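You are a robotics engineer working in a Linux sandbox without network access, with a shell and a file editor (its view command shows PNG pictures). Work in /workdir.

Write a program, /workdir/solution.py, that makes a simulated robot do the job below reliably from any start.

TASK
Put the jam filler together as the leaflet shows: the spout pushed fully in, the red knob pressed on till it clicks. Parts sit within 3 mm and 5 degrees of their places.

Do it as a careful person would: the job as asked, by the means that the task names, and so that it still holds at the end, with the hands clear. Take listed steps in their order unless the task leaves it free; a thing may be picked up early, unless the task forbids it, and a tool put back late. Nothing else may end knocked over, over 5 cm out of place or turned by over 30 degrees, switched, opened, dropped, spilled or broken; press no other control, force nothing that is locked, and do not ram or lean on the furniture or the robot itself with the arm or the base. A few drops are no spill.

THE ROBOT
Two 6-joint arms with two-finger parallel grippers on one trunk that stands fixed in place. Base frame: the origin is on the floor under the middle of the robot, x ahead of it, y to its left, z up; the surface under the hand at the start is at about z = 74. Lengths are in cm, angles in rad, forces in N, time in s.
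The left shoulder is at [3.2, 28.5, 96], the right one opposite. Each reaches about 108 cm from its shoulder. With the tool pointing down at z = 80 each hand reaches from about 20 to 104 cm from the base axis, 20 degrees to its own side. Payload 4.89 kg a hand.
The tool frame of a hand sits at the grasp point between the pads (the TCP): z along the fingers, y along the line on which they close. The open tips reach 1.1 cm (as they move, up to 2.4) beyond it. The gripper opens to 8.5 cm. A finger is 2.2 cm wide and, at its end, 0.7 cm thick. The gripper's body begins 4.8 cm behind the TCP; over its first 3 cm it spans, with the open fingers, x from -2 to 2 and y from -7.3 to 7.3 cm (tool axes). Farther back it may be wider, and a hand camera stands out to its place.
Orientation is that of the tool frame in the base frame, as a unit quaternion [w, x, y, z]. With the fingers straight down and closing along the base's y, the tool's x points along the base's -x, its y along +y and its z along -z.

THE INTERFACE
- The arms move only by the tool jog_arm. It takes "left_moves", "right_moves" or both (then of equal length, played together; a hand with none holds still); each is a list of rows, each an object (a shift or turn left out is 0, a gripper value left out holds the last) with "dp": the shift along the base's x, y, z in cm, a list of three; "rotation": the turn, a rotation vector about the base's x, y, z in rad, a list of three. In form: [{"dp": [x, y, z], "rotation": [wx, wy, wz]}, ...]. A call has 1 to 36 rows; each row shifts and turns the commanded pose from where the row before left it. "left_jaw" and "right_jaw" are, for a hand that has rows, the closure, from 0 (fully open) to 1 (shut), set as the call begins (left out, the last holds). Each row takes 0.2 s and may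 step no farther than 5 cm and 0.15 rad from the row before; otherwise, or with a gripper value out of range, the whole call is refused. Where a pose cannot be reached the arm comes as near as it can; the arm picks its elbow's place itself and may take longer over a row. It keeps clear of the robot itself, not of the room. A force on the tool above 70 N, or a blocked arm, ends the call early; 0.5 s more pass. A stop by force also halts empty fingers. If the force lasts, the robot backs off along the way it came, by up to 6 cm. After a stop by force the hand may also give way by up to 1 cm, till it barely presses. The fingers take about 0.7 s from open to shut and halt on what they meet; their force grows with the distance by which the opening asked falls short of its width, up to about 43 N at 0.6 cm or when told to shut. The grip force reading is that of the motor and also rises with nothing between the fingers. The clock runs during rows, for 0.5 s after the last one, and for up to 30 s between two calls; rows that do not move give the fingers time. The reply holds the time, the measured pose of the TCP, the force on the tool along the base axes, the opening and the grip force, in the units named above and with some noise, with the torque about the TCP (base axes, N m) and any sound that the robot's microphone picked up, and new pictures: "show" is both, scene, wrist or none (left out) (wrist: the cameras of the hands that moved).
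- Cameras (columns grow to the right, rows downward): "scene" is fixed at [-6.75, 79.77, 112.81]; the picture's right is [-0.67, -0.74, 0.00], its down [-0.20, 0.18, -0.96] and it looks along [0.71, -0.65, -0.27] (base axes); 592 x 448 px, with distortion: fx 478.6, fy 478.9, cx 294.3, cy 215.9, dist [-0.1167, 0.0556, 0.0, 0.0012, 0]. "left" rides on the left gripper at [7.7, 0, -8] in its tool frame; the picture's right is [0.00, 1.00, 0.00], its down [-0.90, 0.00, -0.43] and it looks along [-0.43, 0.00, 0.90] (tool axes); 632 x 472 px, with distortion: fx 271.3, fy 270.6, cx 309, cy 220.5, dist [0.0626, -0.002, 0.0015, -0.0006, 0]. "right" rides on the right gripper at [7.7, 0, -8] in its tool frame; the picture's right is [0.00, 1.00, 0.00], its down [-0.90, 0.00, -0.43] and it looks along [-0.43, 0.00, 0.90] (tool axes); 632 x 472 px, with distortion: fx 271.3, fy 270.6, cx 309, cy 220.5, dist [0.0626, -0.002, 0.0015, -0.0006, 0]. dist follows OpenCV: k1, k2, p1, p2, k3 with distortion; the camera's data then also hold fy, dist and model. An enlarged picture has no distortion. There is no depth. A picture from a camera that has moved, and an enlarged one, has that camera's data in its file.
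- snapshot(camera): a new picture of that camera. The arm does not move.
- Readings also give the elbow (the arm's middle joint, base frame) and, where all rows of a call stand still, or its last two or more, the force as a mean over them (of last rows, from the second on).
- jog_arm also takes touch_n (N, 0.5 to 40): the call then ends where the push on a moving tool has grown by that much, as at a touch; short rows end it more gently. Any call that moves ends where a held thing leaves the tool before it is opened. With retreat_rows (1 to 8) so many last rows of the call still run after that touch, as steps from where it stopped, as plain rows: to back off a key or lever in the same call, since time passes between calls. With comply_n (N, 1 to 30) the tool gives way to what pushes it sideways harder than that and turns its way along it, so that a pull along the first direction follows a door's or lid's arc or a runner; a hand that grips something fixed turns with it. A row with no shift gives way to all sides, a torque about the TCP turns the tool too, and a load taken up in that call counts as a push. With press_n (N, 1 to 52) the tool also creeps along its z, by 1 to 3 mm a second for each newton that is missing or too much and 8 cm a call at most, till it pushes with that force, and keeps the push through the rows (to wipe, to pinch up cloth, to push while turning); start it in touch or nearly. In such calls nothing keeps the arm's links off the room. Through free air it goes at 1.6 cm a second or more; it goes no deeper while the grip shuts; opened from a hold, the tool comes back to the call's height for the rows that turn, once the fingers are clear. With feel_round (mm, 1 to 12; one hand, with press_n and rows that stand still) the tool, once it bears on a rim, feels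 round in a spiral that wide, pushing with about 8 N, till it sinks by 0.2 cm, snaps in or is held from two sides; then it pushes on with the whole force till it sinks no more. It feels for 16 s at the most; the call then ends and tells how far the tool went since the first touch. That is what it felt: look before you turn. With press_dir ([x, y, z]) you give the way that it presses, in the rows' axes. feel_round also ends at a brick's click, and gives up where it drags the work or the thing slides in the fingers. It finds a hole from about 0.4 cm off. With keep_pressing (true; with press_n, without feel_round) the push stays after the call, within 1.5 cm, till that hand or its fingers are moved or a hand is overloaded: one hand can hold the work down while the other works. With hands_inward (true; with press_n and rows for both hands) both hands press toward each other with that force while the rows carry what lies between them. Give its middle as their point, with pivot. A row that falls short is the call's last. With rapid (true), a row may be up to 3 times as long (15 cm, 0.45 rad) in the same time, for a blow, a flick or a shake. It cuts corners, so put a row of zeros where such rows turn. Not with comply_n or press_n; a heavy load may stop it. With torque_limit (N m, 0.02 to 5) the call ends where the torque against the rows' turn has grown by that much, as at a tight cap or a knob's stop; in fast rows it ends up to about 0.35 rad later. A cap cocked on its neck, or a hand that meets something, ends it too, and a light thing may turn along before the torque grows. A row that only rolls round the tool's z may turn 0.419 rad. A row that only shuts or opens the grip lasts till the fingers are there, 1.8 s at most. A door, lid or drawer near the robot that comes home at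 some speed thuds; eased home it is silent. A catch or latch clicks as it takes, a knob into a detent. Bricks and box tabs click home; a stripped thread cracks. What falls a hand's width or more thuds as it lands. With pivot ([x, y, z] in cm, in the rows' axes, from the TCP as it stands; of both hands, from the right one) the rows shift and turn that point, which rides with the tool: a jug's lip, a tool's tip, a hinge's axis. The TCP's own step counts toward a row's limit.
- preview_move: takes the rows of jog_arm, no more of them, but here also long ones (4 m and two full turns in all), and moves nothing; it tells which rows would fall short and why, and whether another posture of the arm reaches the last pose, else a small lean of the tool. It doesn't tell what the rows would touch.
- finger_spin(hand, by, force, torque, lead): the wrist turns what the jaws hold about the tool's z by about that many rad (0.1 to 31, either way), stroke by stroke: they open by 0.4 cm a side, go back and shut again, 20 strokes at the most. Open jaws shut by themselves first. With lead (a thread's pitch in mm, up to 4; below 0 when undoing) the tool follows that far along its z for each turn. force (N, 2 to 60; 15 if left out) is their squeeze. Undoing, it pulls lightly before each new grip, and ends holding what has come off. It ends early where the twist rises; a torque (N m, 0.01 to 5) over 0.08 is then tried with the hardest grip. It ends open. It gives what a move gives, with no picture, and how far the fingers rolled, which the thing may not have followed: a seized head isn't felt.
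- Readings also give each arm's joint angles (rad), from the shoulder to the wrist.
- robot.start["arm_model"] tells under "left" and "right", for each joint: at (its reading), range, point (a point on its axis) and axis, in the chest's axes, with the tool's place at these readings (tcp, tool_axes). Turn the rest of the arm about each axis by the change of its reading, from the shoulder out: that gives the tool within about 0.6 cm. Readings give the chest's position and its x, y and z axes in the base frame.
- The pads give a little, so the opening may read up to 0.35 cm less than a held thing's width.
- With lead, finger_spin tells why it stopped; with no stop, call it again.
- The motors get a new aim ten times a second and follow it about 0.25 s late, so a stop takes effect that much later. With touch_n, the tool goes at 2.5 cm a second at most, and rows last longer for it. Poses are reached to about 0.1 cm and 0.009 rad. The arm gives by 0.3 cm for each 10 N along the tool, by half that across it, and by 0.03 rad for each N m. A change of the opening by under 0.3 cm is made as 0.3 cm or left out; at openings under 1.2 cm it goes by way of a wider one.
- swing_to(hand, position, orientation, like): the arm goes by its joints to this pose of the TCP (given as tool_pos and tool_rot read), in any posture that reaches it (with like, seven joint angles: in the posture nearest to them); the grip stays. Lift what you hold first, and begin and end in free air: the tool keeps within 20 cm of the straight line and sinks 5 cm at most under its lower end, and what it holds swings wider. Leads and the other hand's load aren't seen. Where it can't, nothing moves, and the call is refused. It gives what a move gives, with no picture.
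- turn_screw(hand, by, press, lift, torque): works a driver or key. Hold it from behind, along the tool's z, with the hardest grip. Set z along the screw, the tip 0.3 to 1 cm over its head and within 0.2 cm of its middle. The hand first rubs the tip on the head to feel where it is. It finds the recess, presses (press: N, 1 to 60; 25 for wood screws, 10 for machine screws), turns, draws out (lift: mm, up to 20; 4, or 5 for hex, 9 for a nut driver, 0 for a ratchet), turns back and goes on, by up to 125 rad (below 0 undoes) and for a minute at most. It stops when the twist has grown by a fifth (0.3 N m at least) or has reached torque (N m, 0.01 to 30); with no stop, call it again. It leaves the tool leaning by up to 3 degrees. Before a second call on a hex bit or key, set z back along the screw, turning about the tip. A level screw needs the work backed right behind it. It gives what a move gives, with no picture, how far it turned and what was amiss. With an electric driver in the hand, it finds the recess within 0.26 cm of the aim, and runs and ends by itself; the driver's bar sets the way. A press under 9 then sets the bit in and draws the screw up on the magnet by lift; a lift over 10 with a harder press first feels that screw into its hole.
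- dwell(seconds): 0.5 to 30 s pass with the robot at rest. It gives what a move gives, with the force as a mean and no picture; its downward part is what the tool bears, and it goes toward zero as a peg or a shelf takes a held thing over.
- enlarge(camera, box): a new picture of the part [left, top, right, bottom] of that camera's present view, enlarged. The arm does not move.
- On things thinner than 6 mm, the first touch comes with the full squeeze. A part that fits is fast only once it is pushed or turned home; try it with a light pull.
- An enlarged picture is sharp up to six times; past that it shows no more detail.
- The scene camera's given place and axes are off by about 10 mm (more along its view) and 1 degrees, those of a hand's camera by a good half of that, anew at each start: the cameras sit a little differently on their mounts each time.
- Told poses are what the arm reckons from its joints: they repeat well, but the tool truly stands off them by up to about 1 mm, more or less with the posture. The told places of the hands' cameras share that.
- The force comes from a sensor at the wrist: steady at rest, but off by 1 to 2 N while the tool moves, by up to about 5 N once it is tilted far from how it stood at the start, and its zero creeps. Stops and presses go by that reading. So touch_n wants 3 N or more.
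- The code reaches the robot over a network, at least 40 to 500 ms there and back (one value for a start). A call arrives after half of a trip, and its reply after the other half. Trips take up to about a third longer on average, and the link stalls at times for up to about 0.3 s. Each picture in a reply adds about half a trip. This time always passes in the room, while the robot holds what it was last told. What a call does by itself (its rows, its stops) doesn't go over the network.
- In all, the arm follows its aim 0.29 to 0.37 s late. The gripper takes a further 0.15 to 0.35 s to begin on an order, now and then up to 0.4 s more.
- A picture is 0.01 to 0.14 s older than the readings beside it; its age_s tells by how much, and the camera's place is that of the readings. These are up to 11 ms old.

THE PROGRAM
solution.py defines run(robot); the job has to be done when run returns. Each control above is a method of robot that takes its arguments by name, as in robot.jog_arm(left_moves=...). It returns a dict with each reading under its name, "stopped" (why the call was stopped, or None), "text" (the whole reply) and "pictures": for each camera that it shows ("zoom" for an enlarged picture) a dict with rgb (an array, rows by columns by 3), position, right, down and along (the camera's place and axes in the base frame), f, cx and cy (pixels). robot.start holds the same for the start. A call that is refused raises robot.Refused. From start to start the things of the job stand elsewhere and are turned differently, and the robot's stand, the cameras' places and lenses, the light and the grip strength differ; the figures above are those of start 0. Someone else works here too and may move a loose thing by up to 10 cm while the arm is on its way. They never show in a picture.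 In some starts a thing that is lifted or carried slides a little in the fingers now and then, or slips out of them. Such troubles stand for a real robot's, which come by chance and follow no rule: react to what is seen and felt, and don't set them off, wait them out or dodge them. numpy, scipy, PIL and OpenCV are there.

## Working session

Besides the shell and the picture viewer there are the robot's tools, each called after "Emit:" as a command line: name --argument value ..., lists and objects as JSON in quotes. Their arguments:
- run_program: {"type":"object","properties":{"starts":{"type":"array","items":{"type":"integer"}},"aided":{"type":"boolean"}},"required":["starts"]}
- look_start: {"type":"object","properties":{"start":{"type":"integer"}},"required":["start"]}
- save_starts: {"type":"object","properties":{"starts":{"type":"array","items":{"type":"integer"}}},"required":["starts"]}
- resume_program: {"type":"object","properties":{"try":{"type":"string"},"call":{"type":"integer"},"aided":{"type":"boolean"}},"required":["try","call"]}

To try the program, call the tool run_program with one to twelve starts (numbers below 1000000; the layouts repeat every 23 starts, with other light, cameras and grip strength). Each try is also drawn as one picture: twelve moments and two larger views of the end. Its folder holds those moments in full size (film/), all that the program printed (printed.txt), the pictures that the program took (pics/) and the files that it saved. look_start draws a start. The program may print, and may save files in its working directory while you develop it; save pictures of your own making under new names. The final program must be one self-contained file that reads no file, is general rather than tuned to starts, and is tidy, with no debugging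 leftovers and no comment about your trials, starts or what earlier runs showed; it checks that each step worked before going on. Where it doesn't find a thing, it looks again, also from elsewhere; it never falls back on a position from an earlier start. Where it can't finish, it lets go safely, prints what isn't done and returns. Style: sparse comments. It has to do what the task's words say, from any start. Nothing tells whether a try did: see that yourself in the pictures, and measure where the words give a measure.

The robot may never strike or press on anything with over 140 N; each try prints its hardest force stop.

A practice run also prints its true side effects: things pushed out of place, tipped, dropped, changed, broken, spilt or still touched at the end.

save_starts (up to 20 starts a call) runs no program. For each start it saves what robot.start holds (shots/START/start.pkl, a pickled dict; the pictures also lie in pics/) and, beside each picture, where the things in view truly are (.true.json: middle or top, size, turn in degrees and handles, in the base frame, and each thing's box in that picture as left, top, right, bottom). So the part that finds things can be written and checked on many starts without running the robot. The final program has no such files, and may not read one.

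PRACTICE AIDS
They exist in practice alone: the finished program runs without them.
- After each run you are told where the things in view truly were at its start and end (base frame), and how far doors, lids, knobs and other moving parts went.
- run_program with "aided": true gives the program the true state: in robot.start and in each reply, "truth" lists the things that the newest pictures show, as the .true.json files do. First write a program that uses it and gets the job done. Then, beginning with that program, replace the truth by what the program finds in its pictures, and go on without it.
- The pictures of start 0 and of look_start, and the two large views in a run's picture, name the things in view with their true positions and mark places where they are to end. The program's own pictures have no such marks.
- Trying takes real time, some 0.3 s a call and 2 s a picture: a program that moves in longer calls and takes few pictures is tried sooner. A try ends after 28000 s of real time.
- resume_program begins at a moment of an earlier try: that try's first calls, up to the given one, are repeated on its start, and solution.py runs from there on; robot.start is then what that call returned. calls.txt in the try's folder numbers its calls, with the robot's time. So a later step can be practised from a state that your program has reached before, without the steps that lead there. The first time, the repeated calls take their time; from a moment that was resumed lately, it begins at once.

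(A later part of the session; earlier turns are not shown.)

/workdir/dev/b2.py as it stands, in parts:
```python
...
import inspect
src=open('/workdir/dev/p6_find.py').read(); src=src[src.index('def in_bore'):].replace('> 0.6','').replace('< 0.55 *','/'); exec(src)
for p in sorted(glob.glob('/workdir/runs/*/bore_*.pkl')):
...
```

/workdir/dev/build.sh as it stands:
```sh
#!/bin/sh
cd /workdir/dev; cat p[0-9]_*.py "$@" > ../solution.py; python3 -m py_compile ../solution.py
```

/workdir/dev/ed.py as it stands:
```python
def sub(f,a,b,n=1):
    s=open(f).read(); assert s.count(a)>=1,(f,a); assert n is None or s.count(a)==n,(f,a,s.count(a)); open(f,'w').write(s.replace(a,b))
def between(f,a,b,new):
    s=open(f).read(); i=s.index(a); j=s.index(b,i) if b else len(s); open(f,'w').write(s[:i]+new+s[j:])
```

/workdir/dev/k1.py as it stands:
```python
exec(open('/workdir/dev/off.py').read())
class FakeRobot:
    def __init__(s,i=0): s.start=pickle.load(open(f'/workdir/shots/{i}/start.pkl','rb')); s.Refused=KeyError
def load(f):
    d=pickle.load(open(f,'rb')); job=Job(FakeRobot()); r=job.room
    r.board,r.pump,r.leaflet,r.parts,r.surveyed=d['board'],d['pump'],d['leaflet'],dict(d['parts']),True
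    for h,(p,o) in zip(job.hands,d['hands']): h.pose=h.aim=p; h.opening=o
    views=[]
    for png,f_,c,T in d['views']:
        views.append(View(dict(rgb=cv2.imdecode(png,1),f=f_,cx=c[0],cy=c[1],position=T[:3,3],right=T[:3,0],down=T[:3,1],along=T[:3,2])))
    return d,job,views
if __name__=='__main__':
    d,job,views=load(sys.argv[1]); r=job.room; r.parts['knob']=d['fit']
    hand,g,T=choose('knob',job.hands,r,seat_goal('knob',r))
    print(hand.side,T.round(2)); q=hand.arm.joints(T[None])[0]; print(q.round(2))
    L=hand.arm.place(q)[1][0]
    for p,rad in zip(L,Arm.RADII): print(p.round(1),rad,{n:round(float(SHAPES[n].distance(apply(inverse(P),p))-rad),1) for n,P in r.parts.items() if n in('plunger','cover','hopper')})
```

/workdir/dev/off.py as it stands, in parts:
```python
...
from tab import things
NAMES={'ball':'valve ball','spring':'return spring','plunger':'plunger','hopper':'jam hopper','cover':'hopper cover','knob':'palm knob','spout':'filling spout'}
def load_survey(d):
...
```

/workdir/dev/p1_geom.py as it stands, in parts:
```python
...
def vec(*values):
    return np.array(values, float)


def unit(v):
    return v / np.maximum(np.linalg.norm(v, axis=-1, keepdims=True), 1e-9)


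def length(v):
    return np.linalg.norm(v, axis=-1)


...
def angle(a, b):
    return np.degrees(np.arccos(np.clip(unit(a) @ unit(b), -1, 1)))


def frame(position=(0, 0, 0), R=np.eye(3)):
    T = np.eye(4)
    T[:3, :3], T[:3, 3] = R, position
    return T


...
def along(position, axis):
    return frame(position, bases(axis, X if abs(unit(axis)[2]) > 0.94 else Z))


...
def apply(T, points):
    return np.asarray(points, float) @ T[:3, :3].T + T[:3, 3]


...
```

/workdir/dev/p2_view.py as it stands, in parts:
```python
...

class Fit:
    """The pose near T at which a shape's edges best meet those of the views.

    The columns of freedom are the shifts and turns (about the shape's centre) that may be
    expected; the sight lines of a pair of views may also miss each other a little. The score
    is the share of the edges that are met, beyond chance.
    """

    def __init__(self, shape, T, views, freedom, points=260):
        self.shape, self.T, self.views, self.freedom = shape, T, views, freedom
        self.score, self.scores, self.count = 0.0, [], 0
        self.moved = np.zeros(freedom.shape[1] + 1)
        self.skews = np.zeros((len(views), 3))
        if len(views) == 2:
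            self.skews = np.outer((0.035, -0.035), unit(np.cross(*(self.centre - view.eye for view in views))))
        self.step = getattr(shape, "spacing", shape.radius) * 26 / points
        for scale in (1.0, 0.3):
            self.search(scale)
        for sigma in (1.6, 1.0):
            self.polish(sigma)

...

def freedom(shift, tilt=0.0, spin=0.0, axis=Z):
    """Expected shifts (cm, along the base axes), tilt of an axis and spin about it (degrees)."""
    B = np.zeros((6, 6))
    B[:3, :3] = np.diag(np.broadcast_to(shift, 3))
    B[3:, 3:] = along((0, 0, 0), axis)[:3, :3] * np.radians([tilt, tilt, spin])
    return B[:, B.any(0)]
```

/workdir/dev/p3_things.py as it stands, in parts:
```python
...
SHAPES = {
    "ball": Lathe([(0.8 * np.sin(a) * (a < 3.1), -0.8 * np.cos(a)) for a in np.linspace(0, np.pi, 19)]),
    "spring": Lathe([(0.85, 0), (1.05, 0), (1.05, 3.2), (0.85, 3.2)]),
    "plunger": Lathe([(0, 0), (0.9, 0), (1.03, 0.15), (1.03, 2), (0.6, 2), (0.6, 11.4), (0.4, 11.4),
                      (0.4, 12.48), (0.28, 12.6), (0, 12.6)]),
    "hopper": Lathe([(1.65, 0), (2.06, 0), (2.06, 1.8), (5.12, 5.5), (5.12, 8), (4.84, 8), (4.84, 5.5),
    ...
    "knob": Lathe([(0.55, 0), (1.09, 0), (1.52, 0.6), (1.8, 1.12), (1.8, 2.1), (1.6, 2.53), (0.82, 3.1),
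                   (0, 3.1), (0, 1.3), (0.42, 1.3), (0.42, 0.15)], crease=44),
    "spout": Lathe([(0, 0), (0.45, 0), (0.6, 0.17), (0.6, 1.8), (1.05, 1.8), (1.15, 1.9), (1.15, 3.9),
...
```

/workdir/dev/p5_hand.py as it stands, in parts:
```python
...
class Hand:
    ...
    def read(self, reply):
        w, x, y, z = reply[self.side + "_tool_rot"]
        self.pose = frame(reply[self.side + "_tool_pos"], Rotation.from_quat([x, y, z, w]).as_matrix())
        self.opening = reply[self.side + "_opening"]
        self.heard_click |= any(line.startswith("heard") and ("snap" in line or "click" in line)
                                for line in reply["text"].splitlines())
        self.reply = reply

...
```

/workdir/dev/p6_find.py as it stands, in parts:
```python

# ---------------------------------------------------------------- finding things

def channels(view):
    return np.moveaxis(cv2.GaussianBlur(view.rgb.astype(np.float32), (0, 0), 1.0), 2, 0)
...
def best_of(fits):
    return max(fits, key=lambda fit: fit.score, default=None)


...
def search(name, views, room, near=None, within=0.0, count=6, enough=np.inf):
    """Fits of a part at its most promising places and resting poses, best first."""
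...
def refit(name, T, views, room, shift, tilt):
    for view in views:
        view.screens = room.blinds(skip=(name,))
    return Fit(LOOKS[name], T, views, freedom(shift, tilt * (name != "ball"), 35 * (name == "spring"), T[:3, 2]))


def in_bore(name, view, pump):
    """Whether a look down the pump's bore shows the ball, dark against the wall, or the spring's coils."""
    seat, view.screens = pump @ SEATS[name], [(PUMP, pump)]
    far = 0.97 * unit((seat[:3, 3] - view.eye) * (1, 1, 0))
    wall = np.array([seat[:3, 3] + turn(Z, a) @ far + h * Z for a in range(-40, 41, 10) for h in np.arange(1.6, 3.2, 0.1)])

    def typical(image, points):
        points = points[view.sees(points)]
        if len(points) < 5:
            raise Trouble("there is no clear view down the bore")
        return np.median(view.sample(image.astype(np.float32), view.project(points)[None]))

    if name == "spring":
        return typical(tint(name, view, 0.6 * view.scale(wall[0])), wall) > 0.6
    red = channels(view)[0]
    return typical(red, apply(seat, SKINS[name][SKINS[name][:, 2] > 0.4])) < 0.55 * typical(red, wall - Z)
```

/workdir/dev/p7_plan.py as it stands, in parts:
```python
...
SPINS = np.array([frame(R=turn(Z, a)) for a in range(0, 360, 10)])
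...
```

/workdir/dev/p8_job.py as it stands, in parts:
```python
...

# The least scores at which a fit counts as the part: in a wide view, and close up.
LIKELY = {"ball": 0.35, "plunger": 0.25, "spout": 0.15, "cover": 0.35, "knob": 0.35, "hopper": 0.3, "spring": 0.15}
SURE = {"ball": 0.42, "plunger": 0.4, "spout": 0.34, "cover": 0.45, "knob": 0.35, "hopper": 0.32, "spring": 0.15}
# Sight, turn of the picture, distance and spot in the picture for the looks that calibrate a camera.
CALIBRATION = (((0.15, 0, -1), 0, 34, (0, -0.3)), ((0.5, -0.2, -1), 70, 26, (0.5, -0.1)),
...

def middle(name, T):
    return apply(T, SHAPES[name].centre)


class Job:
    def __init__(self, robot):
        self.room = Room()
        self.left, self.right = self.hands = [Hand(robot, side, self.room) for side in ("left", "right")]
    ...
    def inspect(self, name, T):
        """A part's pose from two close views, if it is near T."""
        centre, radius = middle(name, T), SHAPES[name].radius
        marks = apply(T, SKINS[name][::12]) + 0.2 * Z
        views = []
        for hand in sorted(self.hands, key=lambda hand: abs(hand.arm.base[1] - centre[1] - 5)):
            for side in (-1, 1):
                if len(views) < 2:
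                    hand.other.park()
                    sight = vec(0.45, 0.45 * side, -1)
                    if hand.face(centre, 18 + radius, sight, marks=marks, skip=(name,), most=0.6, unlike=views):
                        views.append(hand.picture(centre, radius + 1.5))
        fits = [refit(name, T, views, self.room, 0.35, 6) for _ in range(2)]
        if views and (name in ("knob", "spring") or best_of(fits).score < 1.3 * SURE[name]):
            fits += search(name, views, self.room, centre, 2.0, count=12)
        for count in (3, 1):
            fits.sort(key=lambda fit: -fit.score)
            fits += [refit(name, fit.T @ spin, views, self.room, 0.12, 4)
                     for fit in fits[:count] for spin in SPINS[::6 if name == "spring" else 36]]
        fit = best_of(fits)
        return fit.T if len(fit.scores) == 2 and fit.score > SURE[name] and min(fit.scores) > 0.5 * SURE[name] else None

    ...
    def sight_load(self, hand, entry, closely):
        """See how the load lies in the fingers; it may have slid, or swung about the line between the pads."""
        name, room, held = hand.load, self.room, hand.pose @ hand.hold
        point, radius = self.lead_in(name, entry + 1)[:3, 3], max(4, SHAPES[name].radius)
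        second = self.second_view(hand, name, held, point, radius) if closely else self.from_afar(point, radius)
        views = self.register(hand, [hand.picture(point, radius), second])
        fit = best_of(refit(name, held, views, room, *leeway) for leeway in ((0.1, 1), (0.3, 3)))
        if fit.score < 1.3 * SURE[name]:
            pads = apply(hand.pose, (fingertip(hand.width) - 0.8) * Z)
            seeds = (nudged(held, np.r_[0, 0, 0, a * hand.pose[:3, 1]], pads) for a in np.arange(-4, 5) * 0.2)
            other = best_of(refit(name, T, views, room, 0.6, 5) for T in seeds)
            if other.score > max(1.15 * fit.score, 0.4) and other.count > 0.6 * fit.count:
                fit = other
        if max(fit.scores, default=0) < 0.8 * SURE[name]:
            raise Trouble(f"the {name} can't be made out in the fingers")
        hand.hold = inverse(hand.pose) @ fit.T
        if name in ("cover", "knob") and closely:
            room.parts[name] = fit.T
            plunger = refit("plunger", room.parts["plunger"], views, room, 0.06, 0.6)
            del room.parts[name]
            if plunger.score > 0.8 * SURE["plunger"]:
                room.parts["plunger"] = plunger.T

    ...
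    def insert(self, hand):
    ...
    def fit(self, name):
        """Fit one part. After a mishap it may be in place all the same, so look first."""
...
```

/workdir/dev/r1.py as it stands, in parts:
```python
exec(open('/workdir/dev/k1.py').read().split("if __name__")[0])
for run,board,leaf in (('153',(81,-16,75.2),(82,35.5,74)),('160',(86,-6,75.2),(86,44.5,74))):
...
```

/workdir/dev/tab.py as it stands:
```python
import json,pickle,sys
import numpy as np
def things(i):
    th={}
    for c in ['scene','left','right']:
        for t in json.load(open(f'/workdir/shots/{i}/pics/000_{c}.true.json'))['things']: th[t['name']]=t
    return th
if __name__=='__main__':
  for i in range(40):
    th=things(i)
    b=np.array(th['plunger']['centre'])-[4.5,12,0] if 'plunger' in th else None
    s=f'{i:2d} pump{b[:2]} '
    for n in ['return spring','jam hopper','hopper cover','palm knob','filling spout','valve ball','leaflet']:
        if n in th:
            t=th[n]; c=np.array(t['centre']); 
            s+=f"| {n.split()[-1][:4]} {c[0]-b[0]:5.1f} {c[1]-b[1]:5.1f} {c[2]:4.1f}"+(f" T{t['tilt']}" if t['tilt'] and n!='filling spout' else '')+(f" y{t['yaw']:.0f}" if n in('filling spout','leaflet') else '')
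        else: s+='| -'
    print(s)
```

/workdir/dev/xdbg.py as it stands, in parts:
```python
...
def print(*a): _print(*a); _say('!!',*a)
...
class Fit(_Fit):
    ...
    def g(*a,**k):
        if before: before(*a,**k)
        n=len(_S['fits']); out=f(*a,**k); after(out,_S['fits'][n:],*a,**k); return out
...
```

View /tmp/m.png

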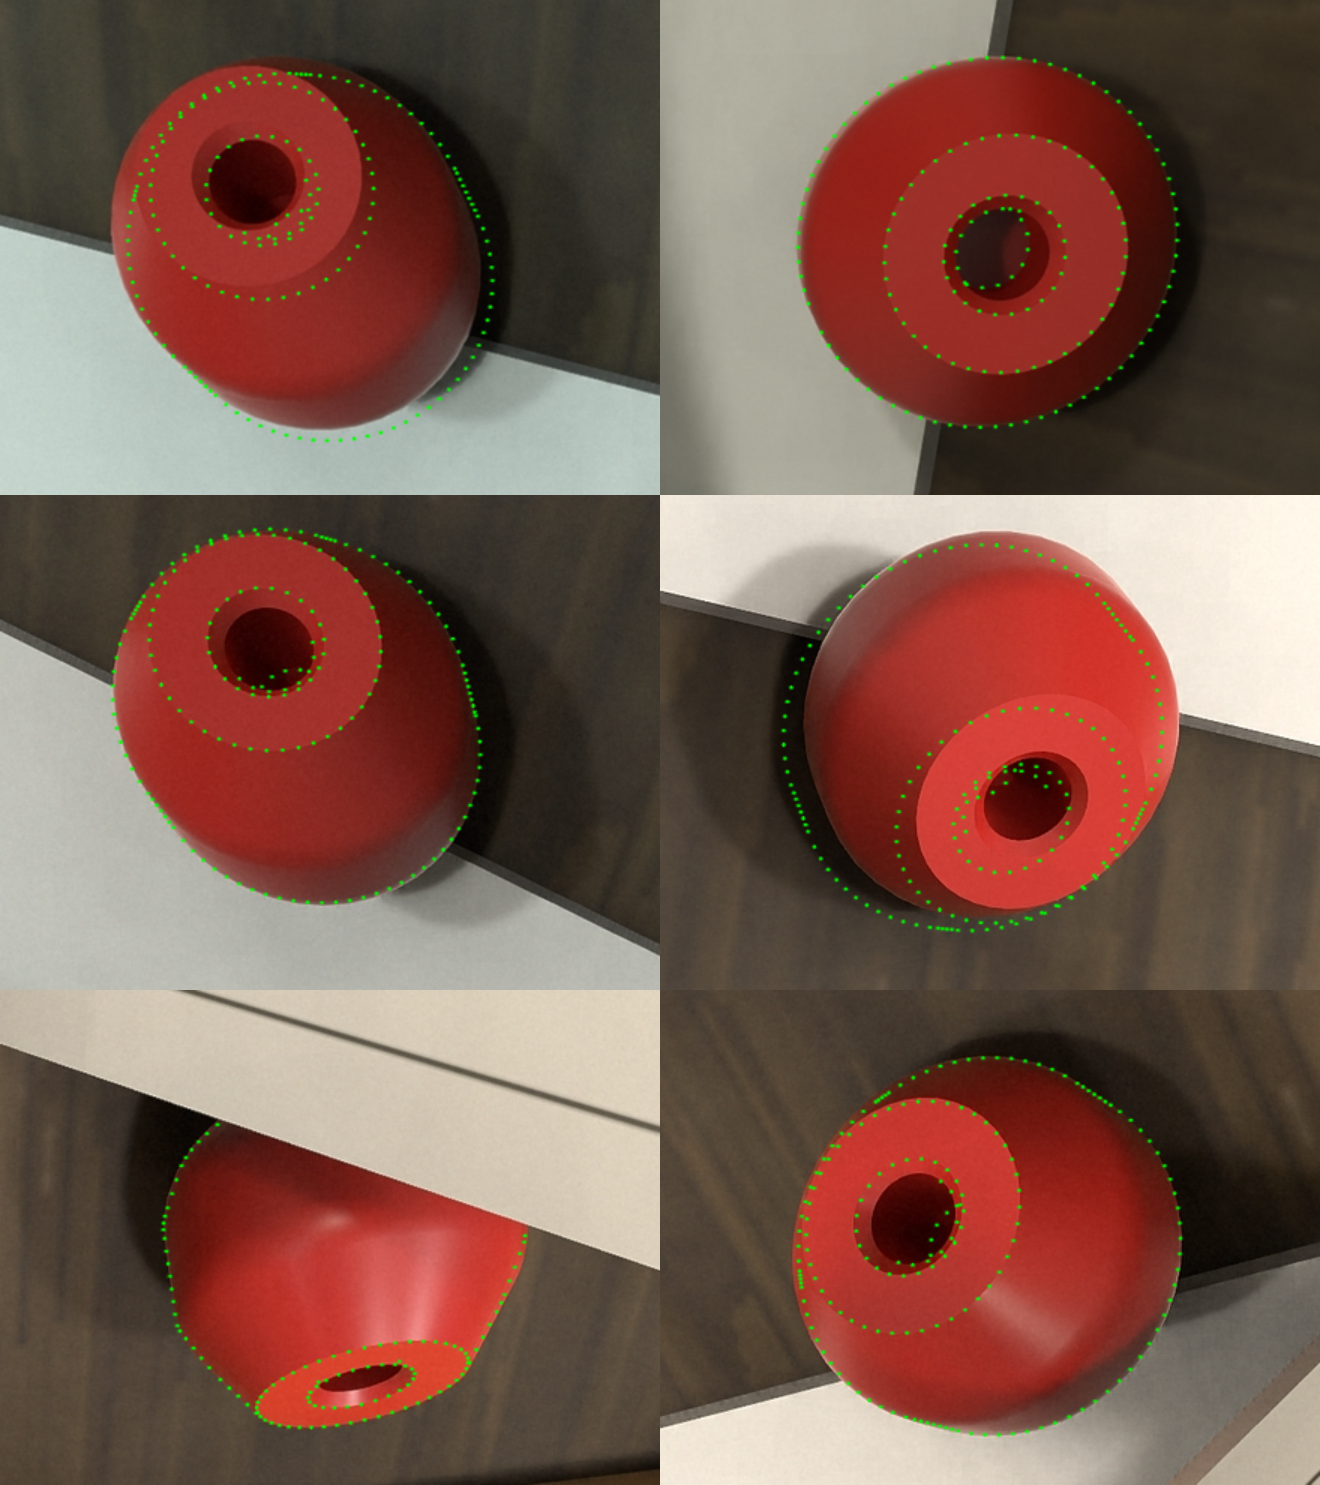

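```bash
cd /workdir; python3 - <<'EOF'
import sys; sys.path.insert(0,'/workdir/dev')
from ed import *
sub('/workdir/dev/p3_things.py','(0.42, 1.3), (0.42, 0.15)]','(0.42, 1.3), (0.42, 0.13)]')
EOF
cat dev/off.py | head -20; cat > /tmp/k2.py <<'EOF'
import sys
src=open('/workdir/dev/k1.py').read().split("if __name__")[0]
exec(src)
import glob,time,inspect as _i
SK=float(sys.argv[1])
code=open('/workdir/dev/p2_view.py').read(); code=code[code.index('class Fit'):code.index('def freedom')].replace('(0.035, -0.035)',f'({SK},-{SK})'); exec(code)
for f in sorted(glob.glob('runs/*/d*inspect_knob.pkl')):
    d,job,views=load(f); room=job.room; name='knob'; t=d['truth'].get('palm knob')
    old=refit(name,d['fit'],views,room,0.12,4)
    centre=old.centre
    axes=[unit(vec(*a)) for a in itertools.product((-1,0,1),repeat=3) if any(a)]
    fits=[refit(name,along(centre-a*SHAPES[name].centre[2],a),views,room,0.15,16) for a in axes]
    ev=lambda g:(g.score-.2)*g.count
    for count in (4,1):
        fits.sort(key=lambda fit:-ev(fit))
        fits+=[refit(name,fit.T,views,room,0.12,4) for fit in fits[:count]]
    good=[g for g in fits if abs(angle(g.T[:3,2],Z)-t['tilt'])<10]; bad=[g for g in fits if abs(angle(g.T[:3,2],Z)-t['tilt'])>25]
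    s=lambda gs:[(round(float(g.score),2),g.count,round(ev(g)),round(angle(g.T[:3,2],Z)),round(float(g.moved[-1]*2*SK),2),round(float(length(g.centre-t['centre'])),2)) for g in sorted(gs,key=lambda g:-ev(g))[:1]]
    print(f[5:22],t['tilt'],s(good),s(bad))
EOF
python3 -W ignore /tmp/k2.py 0.08
```

```text
import sys,json,glob,pickle,os
for f in sorted(glob.glob('/workdir/dev/p[0-9]_*.py')): exec(compile(open(f).read(),f,'exec'))
from PIL import Image
sys.path.insert(0,'/workdir/dev')
from mont import mont
def loadpic(path):
    d=json.load(open(path[:-4]+'.json')); d['rgb']=np.array(Image.open(path).convert('RGB')); return d
def draw(v,items,step=.12,col=(0,255,0)):
    im=v.rgb.copy()
    for shape,T in items:
        p,uv,n=v.outline(shape,T,step)
        for a in uv: cv2.circle(im,(int(a[0]*16),int(a[1]*16)),12,col,-1,cv2.LINE_AA,4)
    return Image.fromarray(im)
from scipy.spatial import cKDTree
def joint(build,P,sig,views,hands,mounts,msig=(.6,.012),vsig=(.02,.0005),sched=(12,8,6,4,3,2,1.5,1.2,1,1),step=.15,verbose=True):
    """build(P)->(shape,T); sig: dict of prior sigmas; mounts dict hand->T (updated if msig)"""
    P=dict(P); keys=[k for k in P if sig.get(k,0)>0]; H=sorted(set(hands)); mounts=dict(mounts)
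    dv=[np.eye(4) for v in views]
    nk=len(keys); n=nk+6*len(H)+6*len(views)
    S=np.r_[[sig[k] for k in keys],np.tile(np.repeat(msig,3),len(H)),np.tile(np.repeat(vsig,3),len(views))]+1e-9
022_start141/d171 0 [(0.69, 148, 73, 1, -0.02, 0.12)] [(0.51, 145, 45, 42, -0.02, 0.12)]
022_start148/d173 0 [(0.61, 139, 57, 2, 0.02, 0.18)] [(0.42, 139, 31, 43, 0.03, 0.2)]
022_start148/d190 0 [(0.63, 149, 64, 2, 0.01, 0.11)] [(0.47, 143, 39, 43, 0.02, 0.14)]
022_start148/d209 0 [(0.64, 145, 64, 3, 0.0, 0.13)] [(0.46, 147, 38, 43, 0.0, 0.15)]
022_start148/d228 0 [(0.6, 148, 59, 2, -0.01, 0.1)] [(0.43, 148, 34, 43, -0.02, 0.12)]
022_start148/d258 0 [(0.6, 146, 59, 2, -0.0, 0.12)] [(0.44, 147, 35, 44, -0.01, 0.13)]
022_start150/d222 137 [(0.4, 287, 56, 137, -0.22, 0.28)] [(0.42, 146, 32, 40, -0.2, 0.3)]
022_start150/d255 137 [(0.52, 250, 81, 137, 0.12, 0.27)] [(0.35, 154, 24, 34, 0.07, 0.22)]
022_start150/d278 62 [(0.7, 160, 79, 60, -0.1, 0.08)] [(0.4, 149, 30, 8, -0.11, 0.16)]
022_start154/d199 138 [(0.66, 260, 121, 138, 0.01, 0.13)] [(0.57, 136, 51, 34, -0.0, 0.13)]
022_start154/d216 90 [(0.65, 157, 70, 91, -0.05, 0.05)] [(0.27, 150, 10, 6, -0.15, 0.11)]
025_start140/d195 0 [(0.62, 138, 57, 3, -0.0, 0.07)] [(0.49, 128, 38, 42, -0.02, 0.08)]
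025_start144/d171 0 [(0.61, 148, 60, 3, -0.08, 0.09)] [(0.48, 170, 48, 67, -0.09, 0.09)]
025_start146/d170 0 [(0.61, 148, 61, 3, -0.05, 0.14)] [(0.46, 167, 44, 67, -0.05, 0.19)]
025_start152/d200 0 [(0.62, 145, 61, 3, 0.03, 0.11)] [(0.47, 139, 38, 42, 0.03, 0.11)]
025_start155/d176 137 [(0.47, 241, 64, 137, 0.01, 0.26)] [(0.49, 119, 35, 39, 0.0, 0.22)]
025_start155/d192 90 [(0.63, 158, 69, 90, 0.01, 0.06)] [(0.23, 158, 4, 50, 0.02, 0.07)]
025_start158/d173 0 [(0.54, 147, 49, 3, -0.1, 0.17)] [(0.46, 138, 36, 37, -0.12, 0.13)]
026_start153/d244 0 [(0.69, 146, 72, 1, -0.02, 0.06)] [(0.48, 149, 42, 40, -0.02, 0.11)]
026_start160/d205 0 [(0.63, 145, 62, 3, 0.03, 0.16)] [(0.5, 166, 50, 67, 0.04, 0.17)]
026_start162/d301 0 [(0.6, 146, 59, 3, 0.03, 0.09)] [(0.47, 148, 41, 44, 0.02, 0.08)]
026_start165/d170 0 [(0.66, 149, 68, 1, 0.06, 0.18)] [(0.52, 143, 46, 42, 0.04, 0.15)]
026_start166/d170 0 [(0.6, 148, 59, 3, 0.03, 0.11)] [(0.48, 166, 47, 67, 0.02, 0.12)]
026_start171/d170 0 [(0.65, 147, 66, 2, -0.02, 0.14)] [(0.45, 145, 36, 42, -0.0, 0.18)]
026_start173/d198 137 [(0.48, 276, 78, 137, -0.13, 0.22)] [(0.46, 132, 35, 41, 0.08, 0.22)]
026_start173/d210 137 [(0.68, 276, 134, 137, 0.12, 0.07)] [(0.55, 149, 51, 41, 0.13, 0.17)]
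026_start173/d226 90 [(0.7, 151, 76, 90, -0.02, 0.09)] [(0.27, 158, 10, 45, -0.05, 0.08)]
026_start177/d175 138 [(0.7, 258, 128, 138, 0.02, 0.19)] [(0.56, 146, 53, 45, 0.01, 0.32)]
026_start177/d192 90 [(0.63, 156, 68, 90, -0.01, 0.05)] [(0.24, 162, 6, 39, -0.0, 0.22)]
```

```bash
cd /workdir; cat > /tmp/k3.py <<'EOF'
exec(open('/workdir/dev/k1.py').read().split("if __name__")[0])
import glob,time
np.set_printoptions(precision=2,suppress=True)
for f in ('runs/026_start173/d198_inspect_knob.pkl','runs/022_start150/d222_inspect_knob.pkl','runs/022_start150/d255_inspect_knob.pkl','runs/026_start173/d210_inspect_knob.pkl'):
    d,job,views=load(f); room=job.room; name='knob'; t=d['truth'].get('palm knob')
    c=np.array(t['centre']); print(f,c,'angle',angle(*(c-v.eye for v in views)))
    for v in views:
        axes=[unit(vec(np.cos(a),np.sin(a),-1)) for a in np.arange(12)*np.pi/6]
        fits=[refit(name,along(c-a*SHAPES[name].centre[2],a),[v],room,0.2,12) for a in axes]
        b=max(fits,key=lambda g:(g.score-.2)*g.count); b=refit(name,b.T,[v],room,.1,2)
        e=b.centre-c; r=unit(c-v.eye)
        print('  eye',v.eye,'score',round(b.score,2),'err',e,'across',e-(e@r)*r,'depth',round(e@r,2),b.T[:3,2])
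EOF
python3 -W ignore /tmp/k3.py
```

```text
runs/026_start173/d198_inspect_knob.pkl [79.9 14.5 75.7] angle 27.56596026796531
  eye [72.31  6.76 92.43] score 0.69 err [ 0.02 -0.1  -0.04] across [ 0.02 -0.1  -0.04] depth 0.01 [-0.01  0.68 -0.74]
  eye [81.17  3.44 92.08] score 0.65 err [-0.07  0.11 -0.05] across [-0.06  0.05  0.04] depth 0.11 [-0.02  0.68 -0.74]
runs/022_start150/d222_inspect_knob.pkl [79.9 14.5 75.7] angle 1.6847557953871906
  eye [72.3   6.7  92.47] score 0.68 err [-0.16 -0.12 -0.  ] across [-0.12 -0.08 -0.09] depth -0.11 [-0.01  0.68 -0.74]
  eye [72.5   7.34 92.45] score 0.7 err [-0.01  0.1  -0.08] across [-0.05  0.06  0.01] depth 0.1 [-0.01  0.68 -0.74]
runs/022_start150/d255_inspect_knob.pkl [77.5  3.5 76.9] angle 43.69502864809301
  eye [69.72 11.4  93.7 ] score 0.75 err [-0.07 -0.25 -0.06] across [-0.12 -0.2   0.04] depth 0.13 [-0.22  0.64 -0.73]
  eye [69.67 -3.54 93.95] score 0.72 err [-0.2  -0.1  -0.06] across [-0.18 -0.07 -0.11] depth -0.07 [-0.21  0.64 -0.74]
runs/026_start173/d210_inspect_knob.pkl [79.9 14.5 75.7] angle 28.768866189760956
  eye [72.34  6.82 92.47] score 0.67 err [ 0.09 -0.05 -0.04] across [ 0.07 -0.07 -0.  ] depth 0.04 [-0.01  0.67 -0.74]
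  eye [65.38  5.45 85.62] score 0.74 err [0.   0.05 0.  ] across [-0.01  0.04  0.01] depth 0.02 [-0.01  0.68 -0.73]
```

```bash
cd /workdir; python3 - <<'EOF'
import sys; sys.path.insert(0,'/workdir/dev')
from ed import *
f='/workdir/dev/p8_job.py'
s=open(f).read()
a=s.index('        fits = [refit(name, T, views, self.room, 0.35, 6) for _ in range(2)]'); b=s.index('        return fit.T if len(fit.scores) == 2')
s=s[:a]+'        fit = identify(name, T, views, self.room)\n'+s[b:]
a=s.index('# The least scores'); b=s.index('# Sight, turn of the picture')
consts=s[a:b]; s=s[:a]+s[b:]
s=s.replace('''        if fit.score < 1.3 * SURE[name]:
            pads =''','''        slid = best_of(refit(name, fit.T @ frame(by * Z), views, room, 0.25, 1) for by in (-1.4, -0.7, 0.7, 1.4))
        if slid.score > fit.score + 0.04:
            fit = slid
        if fit.score < 1.3 * SURE[name]:
            pads =''')
s=s.replace('''def middle(name, T):
    return apply(T, SHAPES[name].centre)


''','')
open(f,'w').write(s)
f='/workdir/dev/p6_find.py'
s=open(f).read()
s=s.replace('''finding things

def channels''','finding things\n\n'+consts+'''

def middle(name, T):
    return apply(T, SHAPES[name].centre)


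def channels''')
s=s.replace('''def in_bore(name''','''def identify(name, T, views, room):
    """The pose near T that explains the most edges of close views."""
    fits = [refit(name, T, views, room, 0.35, 6) for _ in range(2)]
    if views and (name == "spring" or best_of(fits).score < 1.3 * SURE[name]):
        fits += search(name, views, room, middle(name, T), 2.0, count=12)
    if name == "knob":
        centred = frame(-SHAPES[name].centre)
        fits += [refit(name, along(best_of(fits).centre, vec(*axis)) @ centred, views, room, 0.15, 16)
                 for axis in itertools.product((-1, 0, 1), repeat=3) if any(axis)]
    for count in (4, 1, 0):
        fits.sort(key=lambda fit: (0.55 * SURE[name] - fit.score) * fit.count)
        fits += [refit(name, fit.T @ spin, views, room, 0.12, 4)
                 for fit in fits[:count] for spin in SPINS[::6 if name == "spring" else 36]]
    return fits[0]


def in_bore(name''')
open(f,'w').write(s)
EOF
cat > /tmp/k2.py <<'EOF'
exec(open('/workdir/dev/k1.py').read().split("if __name__")[0])
import glob,time
for f in sorted(glob.glob('runs/02[56]*/d*inspect_*.pkl'))[int(sys.argv[1])::2]:
    d,job,views=load(f); room=job.room; name=f.split('_')[-1][:-4]; t=d['truth'].get(NAMES[name])
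    old=refit(name,d['fit'],views,room,0.02,.5); t0=time.time()
    b=identify(name,d['T'],views,room)
    s=lambda g:(round(float(g.score),2),g.count,round(angle(g.T[:3,2],Z)),round(float(length(g.centre-t['centre'])),2))
    print(f[5:22],name,t['tilt'],s(old),s(b),f'{time.time()-t0:.0f}s',flush=True)
EOF
python3 -W ignore /tmp/k2.py 0 > /tmp/a.txt & python3 -W ignore /tmp/k2.py 1 > /tmp/b.txt; wait; sort -k2,2 -k1,1 /tmp/a.txt /tmp/b.txt
```

```text
026_start162/d190 hopper 0 (0.1, 309, 55, 7.65) (0.11, 304, 55, 7.87) 6s
025_start140/d195 knob 0 (0.62, 139, 5, 0.09) (0.63, 140, 7, 0.1) 9s
025_start144/d171 knob 0 (0.6, 148, 3, 0.09) (0.61, 148, 3, 0.09) 7s
025_start146/d170 knob 0 (0.61, 146, 3, 0.14) (0.61, 149, 2, 0.14) 6s
025_start152/d200 knob 0 (0.63, 146, 3, 0.11) (0.62, 148, 3, 0.11) 7s
025_start155/d176 knob 137 (0.47, 239, 137, 0.25) (0.47, 239, 137, 0.25) 8s
025_start155/d192 knob 90 (0.65, 158, 90, 0.06) (0.65, 159, 90, 0.06) 5s
025_start158/d173 knob 0 (0.54, 146, 3, 0.17) (0.54, 148, 3, 0.17) 6s
026_start153/d244 knob 0 (0.69, 146, 1, 0.06) (0.69, 147, 1, 0.06) 6s
026_start160/d205 knob 0 (0.61, 146, 4, 0.16) (0.63, 145, 4, 0.16) 7s
026_start162/d301 knob 0 (0.61, 145, 3, 0.09) (0.61, 145, 3, 0.09) 5s
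026_start165/d170 knob 0 (0.67, 146, 1, 0.18) (0.66, 148, 1, 0.18) 6s
026_start166/d170 knob 0 (0.6, 146, 3, 0.11) (0.6, 147, 3, 0.11) 6s
026_start171/d170 knob 0 (0.65, 146, 2, 0.14) (0.65, 147, 2, 0.14) 7s
026_start173/d198 knob 137 (0.42, 144, 3, 0.05) (0.49, 273, 136, 0.23) 12s
026_start173/d210 knob 137 (0.68, 276, 137, 0.07) (0.68, 281, 137, 0.07) 10s
026_start173/d226 knob 90 (0.71, 151, 90, 0.09) (0.71, 151, 90, 0.09) 5s
026_start177/d175 knob 138 (0.7, 260, 138, 0.19) (0.7, 260, 138, 0.19) 4s
026_start177/d192 knob 90 (0.64, 160, 90, 0.05) (0.64, 160, 90, 0.05) 6s
025_start140/d071 spring 0 (0.33, 231, 1, 0.29) (0.31, 254, 0, 0.09) 14s
025_start144/d070 spring 0 (0.23, 261, 0, 0.11) (0.29, 258, 0, 0.11) 9s
025_start146/d070 spring 0 (0.32, 257, 0, 0.16) (0.36, 261, 0, 0.16) 10s
025_start152/d097 spring 0 (0.28, 256, 1, 0.06) (0.28, 263, 1, 0.22) 12s
025_start155/d070 spring 0 (0.31, 263, 1, 0.12) (0.3, 261, 1, 0.09) 11s
025_start158/d070 spring 0 (0.24, 258, 1, 0.14) (0.3, 254, 0, 0.14) 10s
026_start153/d071 spring 83 (0.18, 289, 84, 0.18) (0.24, 278, 84, 0.11) 11s
026_start153/d087 spring 89 (0.02, 288, 89, 4.86) (0.03, 304, 97, 4.57) 5s
026_start153/d103 spring 89 (0.22, 282, 91, 0.17) (0.24, 287, 91, 0.19) 10s
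026_start153/d112 spring 89 (0.2, 288, 91, 0.11) (0.21, 296, 91, 0.1) 12s
026_start153/d127 spring 90 (0.05, 257, 85, 1.9) (0.08, 193, 93, 1.4) 7s
026_start153/d144 spring 90 (0.21, 297, 90, 0.15) (0.26, 293, 90, 0.14) 10s
026_start160/d071 spring 0 (0.38, 252, 0, 0.17) (0.38, 251, 0, 0.17) 12s
026_start160/d087 spring 0 (0.02, 274, 3, 4.85) (0.03, 232, 4, 4.98) 5s
026_start160/d104 spring 0 (0.32, 254, 0, 0.06) (0.34, 262, 0, 0.07) 14s
026_start162/d070 spring 0 (0.3, 233, 0, 0.29) (0.34, 256, 0, 0.15) 13s
026_start165/d070 spring 0 (0.36, 262, 0, 0.26) (0.37, 259, 0, 0.26) 12s
026_start166/d070 spring 0 (0.29, 241, 1, 0.22) (0.32, 261, 0, 0.16) 13s
026_start171/d069 spring 0 (0.28, 260, 1, 0.07) (0.35, 262, 1, 0.06) 10s
026_start173/d071 spring 0 (0.28, 241, 0, 0.26) (0.31, 260, 0, 0.19) 11s
026_start177/d070 spring 0 (0.3, 257, 0, 0.21) (0.35, 251, 0, 0.21) 12s
```

```bash
cd /workdir; dev/build.sh xdbg.py
```

```text
(no output)
```

Emit:
run_program --starts '[161,168,170,172,174,179,180,182]' --aided true

```text
start 161: the program ran to its end; ended at 713 s after 237 calls; force stops 0; side effects: none; picture: runs/027_start161/film.png
truly, at the start (base frame, cm): valve ball middle [64.0, 7.0, 77.0], turned -90.0 degrees; return spring middle [66.4, 12.2, 76.8], turned 50.0 degrees; plunger middle [79.0, 6.0, 81.5], turned -90.0 degrees; jam hopper middle [83.6, -27.0, 79.2], turned 119.0 degrees; hopper cover middle [66.1, -26.6, 76.6], turned 47.0 degrees; filling spout middle [62.5, -4.9, 77.2], turned 169.0 degrees; palm knob middle [60.1, 13.6, 76.7], turned 168.0 degrees; filler pump middle [74.5, -6.0, 79.5], turned -90.0 degrees; filler board middle [71.5, -6.0, 75.7], turned -90.0 degrees; leaflet middle [71.7, 45.4, 87.3], turned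 -83.0 degrees
truly, at the end (base frame, cm): valve ball middle [76.1, -6.0, 78.8], turned -131.0 degrees; return spring middle [76.0, -6.0, 80.4], turned 36.0 degrees; plunger middle [76.0, -6.1, 88.3], turned -100.0 degrees; jam hopper middle [76.1, -6.0, 86.2], turned 139.0 degrees; hopper cover middle [76.0, -6.1, 90.9], turned 67.0 degrees; filling spout middle [68.9, -6.0, 79.7], turned -32.0 degrees; palm knob middle [76.0, -6.1, 95.0], turned 149.0 degrees; leaflet middle [71.7, 45.4, 87.3], turned -83.0 degrees

start 168: the program ran to its end; ended at 580 s after 226 calls; force stops 0; side effects: none; picture: runs/027_start168/film.png
truly, at the start (base frame, cm): valve ball middle [74.0, 7.0, 77.0], turned -90.0 degrees; return spring middle [91.3, 14.3, 76.8], turned -6.0 degrees; plunger middle [89.0, 6.0, 81.5], turned -90.0 degrees; jam hopper middle [93.6, -26.6, 79.2], turned 152.0 degrees; hopper cover middle [70.3, -20.9, 76.6], turned 80.0 degrees; filling spout middle [72.5, -4.9, 77.2], turned 172.0 degrees; palm knob middle [68.6, 21.7, 75.5], turned -32.0 degrees; leaflet middle [82.8, 44.5, 87.3], turned -90.0 degrees; filler board middle [81.5, -6.0, 75.7], turned -90.0 degrees
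truly, at the end (base frame, cm): valve ball middle [86.0, -6.0, 78.8], turned -62.0 degrees; return spring middle [86.0, -6.0, 80.4], turned -9.0 degrees; jam hopper middle [86.1, -6.0, 86.2], turned 162.0 degrees; hopper cover middle [86.1, -6.0, 90.9], turned -40.0 degrees; filling spout middle [78.9, -6.0, 79.7], turned 10.0 degrees; palm knob middle [86.0, -6.0, 95.0], turned -131.0 degrees

start 170: the program ran to its end; ended at 557 s after 224 calls; force stops 0; side effects: none; picture: runs/027_start170/film.png
truly, at the start (base frame, cm): valve ball middle [64.0, 7.0, 77.0], turned -90.0 degrees; return spring middle [62.7, 11.1, 76.8], turned -84.0 degrees; plunger middle [79.0, 6.0, 81.5], turned -90.0 degrees; jam hopper middle [82.7, -26.3, 79.2], turned 13.0 degrees; hopper cover middle [62.7, -22.7, 76.6], turned -95.0 degrees; filling spout middle [62.5, -4.9, 77.2], turned 169.0 degrees; palm knob middle [81.2, 16.6, 76.7], turned 36.0 degrees; leaflet middle [72.9, 46.4, 87.3], turned -91.0 degrees; filler pump middle [74.5, -6.0, 79.5], turned -90.0 degrees; filler board middle [71.5, -6.0, 75.7], turned -90.0 degrees
truly, at the end (base frame, cm): valve ball middle [76.0, -6.1, 78.8], turned -128.0 degrees; return spring middle [76.0, -6.1, 80.4], turned -91.0 degrees; plunger middle [76.0, -6.0, 88.3], turned -100.0 degrees; jam hopper middle [76.0, -6.0, 86.2], turned 25.0 degrees; hopper cover middle [76.1, -6.1, 90.9], turned -85.0 degrees; filling spout middle [68.9, -6.0, 79.7], turned 74.0 degrees; palm knob middle [76.0, -6.0, 95.0], turned 57.0 degrees; leaflet middle [72.9, 46.4, 87.3], turned -91.0 degrees

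start 172: the program ran to its end; ended at 695 s after 251 calls; force stops 0; side effects: none; picture: runs/027_start172/film.png
truly, at the start (base frame, cm): valve ball middle [64.0, -3.0, 77.0], turned -90.0 degrees; return spring middle [74.7, -1.3, 76.8], turned -100.0 degrees; plunger middle [79.0, -4.0, 81.5], turned -90.0 degrees; jam hopper middle [80.8, -39.3, 79.2], turned 27.0 degrees; hopper cover middle [64.7, -42.8, 76.4], turned -119.0 degrees; filling spout middle [62.6, -14.9, 77.2], turned 180.0 degrees; palm knob middle [79.7, 2.0, 76.7], turned 10.0 degrees; leaflet middle [71.7, 34.6, 87.3], turned -88.0 degrees; filler pump middle [74.5, -16.0, 79.5], turned -90.0 degrees; filler board middle [71.5, -16.0, 75.7], turned -90.0 degrees
truly, at the end (base frame, cm): valve ball middle [76.0, -16.0, 78.8], turned -98.0 degrees; return spring middle [76.0, -16.0, 80.4], turned 125.0 degrees; plunger middle [76.1, -16.0, 88.3], turned -101.0 degrees; jam hopper middle [76.1, -16.0, 86.2], turned 37.0 degrees; hopper cover middle [76.1, -16.0, 90.9], turned -89.0 degrees; filling spout middle [68.9, -16.0, 79.7], turned 74.0 degrees; palm knob middle [76.1, -16.0, 95.0], turned -9.0 degrees; leaflet middle [71.7, 34.6, 87.3], turned -88.0 degrees

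start 174: the program ran to its end; ended at 749 s after 240 calls; force stops 0; side effects: none; picture: runs/027_start174/film.png
truly, at the start (base frame, cm): valve ball middle [69.0, -3.0, 77.0], turned -90.0 degrees; return spring middle [79.2, -0.5, 76.8], turned -105.0 degrees; plunger middle [84.0, -4.0, 81.5], turned -90.0 degrees; jam hopper middle [87.3, -33.1, 79.2], turned -141.0 degrees; hopper cover middle [67.0, -42.6, 76.2], turned -47.0 degrees; filling spout middle [67.5, -14.9, 77.2], turned 175.0 degrees; palm knob middle [86.5, 9.8, 76.7], turned -164.0 degrees; leaflet middle [75.5, 36.6, 87.3], turned -90.0 degrees; filler board middle [76.5, -16.0, 75.7], turned -90.0 degrees; filler pump middle [79.5, -16.0, 79.5], turned -90.0 degrees
truly, at the end (base frame, cm): valve ball middle [80.9, -16.0, 78.8], turned -98.0 degrees; return spring middle [80.9, -16.0, 80.4], turned -121.0 degrees; plunger middle [81.0, -16.0, 88.3], turned -100.0 degrees; jam hopper middle [81.0, -16.0, 86.2], turned -124.0 degrees; hopper cover middle [81.0, -16.0, 90.9], turned -17.0 degrees; filling spout middle [67.6, -14.9, 77.2], turned 180.0 degrees; palm knob middle [86.5, 9.8, 76.7], turned -164.0 degrees; leaflet middle [75.5, 36.6, 87.3], turned -90.0 degrees
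Stopped: the knob is nowhere to be seen. Not fitted: knob, spout.

start 179: the program ran to its end; ended at 667 s after 247 calls; force stops 0; side effects: none; picture: runs/027_start179/film.png
truly, at the start (base frame, cm): valve ball middle [69.0, 7.0, 77.0], turned -90.0 degrees; return spring middle [85.5, 17.5, 76.8], turned -54.0 degrees; plunger middle [84.0, 6.0, 81.5], turned -90.0 degrees; jam hopper middle [88.4, -26.5, 79.2], turned 80.0 degrees; hopper cover middle [68.2, -31.0, 76.6], turned 62.0 degrees; filling spout middle [67.5, -4.9, 77.2], turned 169.0 degrees; palm knob middle [76.9, 19.1, 76.7], turned 76.0 degrees; leaflet middle [80.2, 44.8, 87.3], turned -93.0 degrees; filler board middle [76.5, -6.0, 75.7], turned -90.0 degrees; filler pump middle [79.5, -6.0, 79.5], turned -90.0 degrees
truly, at the end (base frame, cm): valve ball middle [81.0, -6.1, 78.8], turned -74.0 degrees; return spring middle [81.0, -6.1, 80.4], turned -84.0 degrees; plunger middle [81.0, -6.0, 88.3], turned -10.0 degrees; jam hopper middle [81.0, -6.0, 86.2], turned 88.0 degrees; hopper cover middle [81.0, -6.0, 90.9], turned 82.0 degrees; filling spout middle [73.9, -6.0, 79.7], turned 74.0 degrees; palm knob middle [81.0, -6.0, 95.0], turned -124.0 degrees
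no clear way for the spring

start 180: the program ran to its end; ended at 548 s after 226 calls; force stops 0; side effects: none; picture: runs/027_start180/film.png
truly, at the start (base frame, cm): valve ball middle [69.0, 7.0, 77.0], turned -90.0 degrees; return spring middle [65.2, -12.6, 76.8], turned -16.0 degrees; plunger middle [84.0, 6.0, 81.5], turned -90.0 degrees; jam hopper middle [86.0, -29.3, 79.2], turned 50.0 degrees; hopper cover middle [68.0, -28.8, 76.6], turned -83.0 degrees; filling spout middle [67.5, -4.9, 77.2], turned 169.0 degrees; palm knob middle [73.6, 14.0, 76.7], turned -113.0 degrees; leaflet middle [74.1, 45.6, 87.3], turned -84.0 degrees; filler pump middle [79.5, -6.0, 79.5], turned -90.0 degrees; filler board middle [76.5, -6.0, 75.7], turned -90.0 degrees
truly, at the end (base frame, cm): valve ball middle [81.0, -6.0, 78.8], turned -1.0 degrees; return spring middle [81.0, -6.0, 80.4], turned 2.0 degrees; plunger middle [81.0, -6.0, 88.3], turned -10.0 degrees; jam hopper middle [81.0, -6.0, 86.2], turned 58.0 degrees; hopper cover middle [81.0, -5.9, 90.9], turned -62.0 degrees; filling spout middle [73.9, -6.0, 79.7], turned 72.0 degrees; palm knob middle [81.0, -6.0, 95.0], turned -123.0 degrees; leaflet middle [74.1, 45.6, 87.3], turned -84.0 degrees

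start 182: the program ran to its end; ended at 622 s after 234 calls; force stops 0; side effects: none; picture: runs/027_start182/film.png
truly, at the start (base frame, cm): valve ball middle [64.0, 7.0, 77.0], turned -90.0 degrees; return spring middle [80.5, 18.9, 76.8], turned -24.0 degrees; plunger middle [79.0, 6.0, 81.5], turned -90.0 degrees; jam hopper middle [83.6, -28.8, 79.2], turned 63.0 degrees; hopper cover middle [62.2, -27.9, 76.6], turned -101.0 degrees; filling spout middle [62.5, -4.9, 77.2], turned 169.0 degrees; palm knob middle [68.8, 15.0, 76.7], turned -11.0 degrees; filler pump middle [74.5, -6.0, 79.5], turned -90.0 degrees; filler board middle [71.5, -6.0, 75.7], turned -90.0 degrees; leaflet middle [71.6, 45.5, 87.3], turned -89.0 degrees
truly, at the end (base frame, cm): valve ball middle [75.9, -6.0, 78.8], turned -55.0 degrees; return spring middle [75.9, -6.0, 80.4], turned -45.0 degrees; plunger middle [76.0, -6.0, 88.3], turned -99.0 degrees; jam hopper middle [76.0, -6.0, 86.2], turned 82.0 degrees; hopper cover middle [76.1, -6.0, 90.9], turned -70.0 degrees; filling spout middle [68.9, -6.0, 79.7], turned 71.0 degrees; palm knob middle [76.0, -6.0, 95.0], turned -22.0 degrees; leaflet middle [71.6, 45.5, 87.3], turned -89.0 degrees
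```

```bash
cd /workdir; python3 -W ignore dev/lg.py runs/027_*; ls runs/027_start174 | tail -40
```

```text
== 027_start161
[38 75s] stock ball,plunger,spout,cover,knob,hopper,spring
[59 165s] aligned ball [0.5,0.71] dhold [-0.25,-0.04,0.47] 0.0 err[0.3,0.07,-0.39] tilt 0/1 close
[197 594s]    miss right [-0.03,0.02,-0.3] [0.002,0.0,-0.0] 4 {'pace': 4.2}
[237 713s] end
== 027_start168
[38 66s] stock ball,plunger,spout,cover,knob,hopper,spring
[163 429s]    miss right [-0.07,-0.04,-0.29] [0.001,-0.003,0.002] 15 {'pace': 4.2}
[170 445s] inspect knob True [0.64,0.38] skew -0.02 [-17.2,27.7,0.3] [-0.03,0.04,1.0] err[0.12,-0.03,-0.1] tilt 3/0 alt 0.39
[189 494s]    miss right [0.05,0.03,-0.34] [0.003,0.004,0.006] 5 {'pace': 4.2}
[226 580s] end
== 027_start170
[38 60s] stock ball,plunger,spout,cover,knob,hopper,spring
[76 201s] picked 0.14 moved [-0.09,-0.03,0.02] open 2.04 36.4
[79 205s] aligned spring [0.25,0.16] dhold [-0.1,0.04,0.05] 0.6 err[-0.03,0.12,-0.23] tilt 1/1 far
[82 212s] aligned spring [0.27,0.12] dhold [-0.09,-0.03,-0.04] 0.7 err[0.1,0.15,-0.16] tilt 0/1 close
[224 557s] end
== 027_start172
[38 64s] stock ball,plunger,spout,cover,knob,hopper,spring
[251 695s] end
== 027_start174
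[38 70s] stock ball,plunger,spout,cover,knob,hopper,spring
[172 458s] inspect knob False [0.74,0.07] skew 0.01 [5.4,25.9,1.6] [-0.13,-0.14,0.98] err[-0.15,0.03,0.02] tilt 11/0 alt 0.37
[184 491s] stock spout,knob
[190 524s] inspect knob False [0.78,0.11] skew 0.13 [5.4,25.9,1.6] [-0.12,-0.12,0.98] err[-0.09,0.09,0.01] tilt 10/0 alt 0.36
[194 544s] inspect knob False [0.17,0.11] skew 0.08 [-7.3,6.1,3.7] [0.95,-0.01,0.32] err[-12.88,-19.75,2.14] tilt 71/0 alt 0.12
[206 578s] stock spout,knob
[212 614s] inspect knob False [0.75,0.05] skew -0.01 [5.4,25.9,1.5] [-0.13,-0.14,0.98] err[-0.14,0.03,-0.02] tilt 11/0 alt 0.32
[217 642s] inspect knob False [0.13,0.19] skew -0.04 [2.5,-5.9,2.8] [-0.0,-1.0,-0.02] err[-3.04,-31.77,1.27] tilt 91/0 alt 0.16
[228 676s] stock spout,knob
[234 713s] inspect knob False [0.75,0.09] skew 0.04 [5.4,25.9,1.6] [-0.15,-0.16,0.98] err[-0.15,0.04,0.03] tilt 13/0 alt 0.35
[239 737s] inspect knob False [0.19,0.15] skew -0.0 [3.8,-6.3,3.5] [0.85,0.0,0.53] err[-1.7,-32.14,1.97] tilt 58/0 alt 0.17
[239 737s] !! Stopped: the knob is nowhere to be seen. Not fitted: knob,spout.
[240 749s] end
== 027_start179
[38 68s] stock ball,plunger,spout,cover,knob,hopper,spring
[59 147s] aligned ball [0.53] dhold [-0.13,-0.0,0.12] 0.0 err[0.15,0.09,-0.27] tilt 0/0 close
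[70 180s] inspect spring True [0.13,0.32] skew -0.01 [4.4,23.5,1.6] [-0.01,-0.01,1.0] err[-0.11,0.1,-0.15] tilt 1/0 alt 0.13
[80 218s] aligned spring [0.28,0.08] dhold [-0.21,0.31,-1.35] 1.8 err[0.02,0.27,1.25] tilt 2/1 far
[80 218s]   last fit [0.15,0.09]
[80 218s] !! no clear way for the spring
[85 241s] set down
[87 244s] seated spring False err[5.59,14.25,3.48] tilt 0/0
[247 667s] end
== 027_start180
[38 61s] stock ball,plunger,spout,cover,knob,hopper,spring
[129 321s] aligned hopper [0.78,0.78] dhold [-0.03,0.53,0.38] 3.0 err[0.05,0.11,-0.04] tilt 3/3 far
[226 548s] end
== 027_start182
[38 61s] stock ball,plunger,spout,cover,knob,hopper,spring
[71 183s] plan spring:left w2.1 th-10 sp2 p0.5 z[0.2,0.0,-1.0]
[191 516s]    jog right F [-0.4,-0.1,5.5] open 3.51  ['the right tool went since the first touch: [0.18,-0.08,-0.16]']
[194 523s]    miss right [-0.06,0.11,-0.42] [-0.004,-0.003,0.017] 7 {'pace': 4.2}
[234 622s] end
o038_stock.jpg
o041_scene.jpg
o045_inspect_ball.jpg
o053_pick_ball.jpg
o056_align_ball.jpg
o059_align_ball.jpg
o065_seated_ball.jpg
o071_inspect_spring.jpg
o079_pick_spring.jpg
o082_align_spring.jpg
o085_align_spring.jpg
o091_seated_spring.jpg
o096_inspect_plunger.jpg
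o104_pick_plunger.jpg
o107_align_plunger.jpg
o110_align_plunger.jpg
o117_seated_plunger.jpg
o121_inspect_hopper.jpg
o128_pick_hopper.jpg
o131_align_hopper.jpg
o134_align_hopper.jpg
o141_seated_hopper.jpg
o145_inspect_cover.jpg
o152_pick_cover.jpg
o155_align_cover.jpg
o158_align_cover.jpg
o166_seated_cover.jpg
o172_inspect_knob.jpg
o184_stock.jpg
o190_inspect_knob.jpg
o194_inspect_knob.jpg
o206_stock.jpg
o212_inspect_knob.jpg
o217_inspect_knob.jpg
o228_stock.jpg
o234_inspect_knob.jpg
o239_inspect_knob.jpg
pics
printed.txt
solution.py
```

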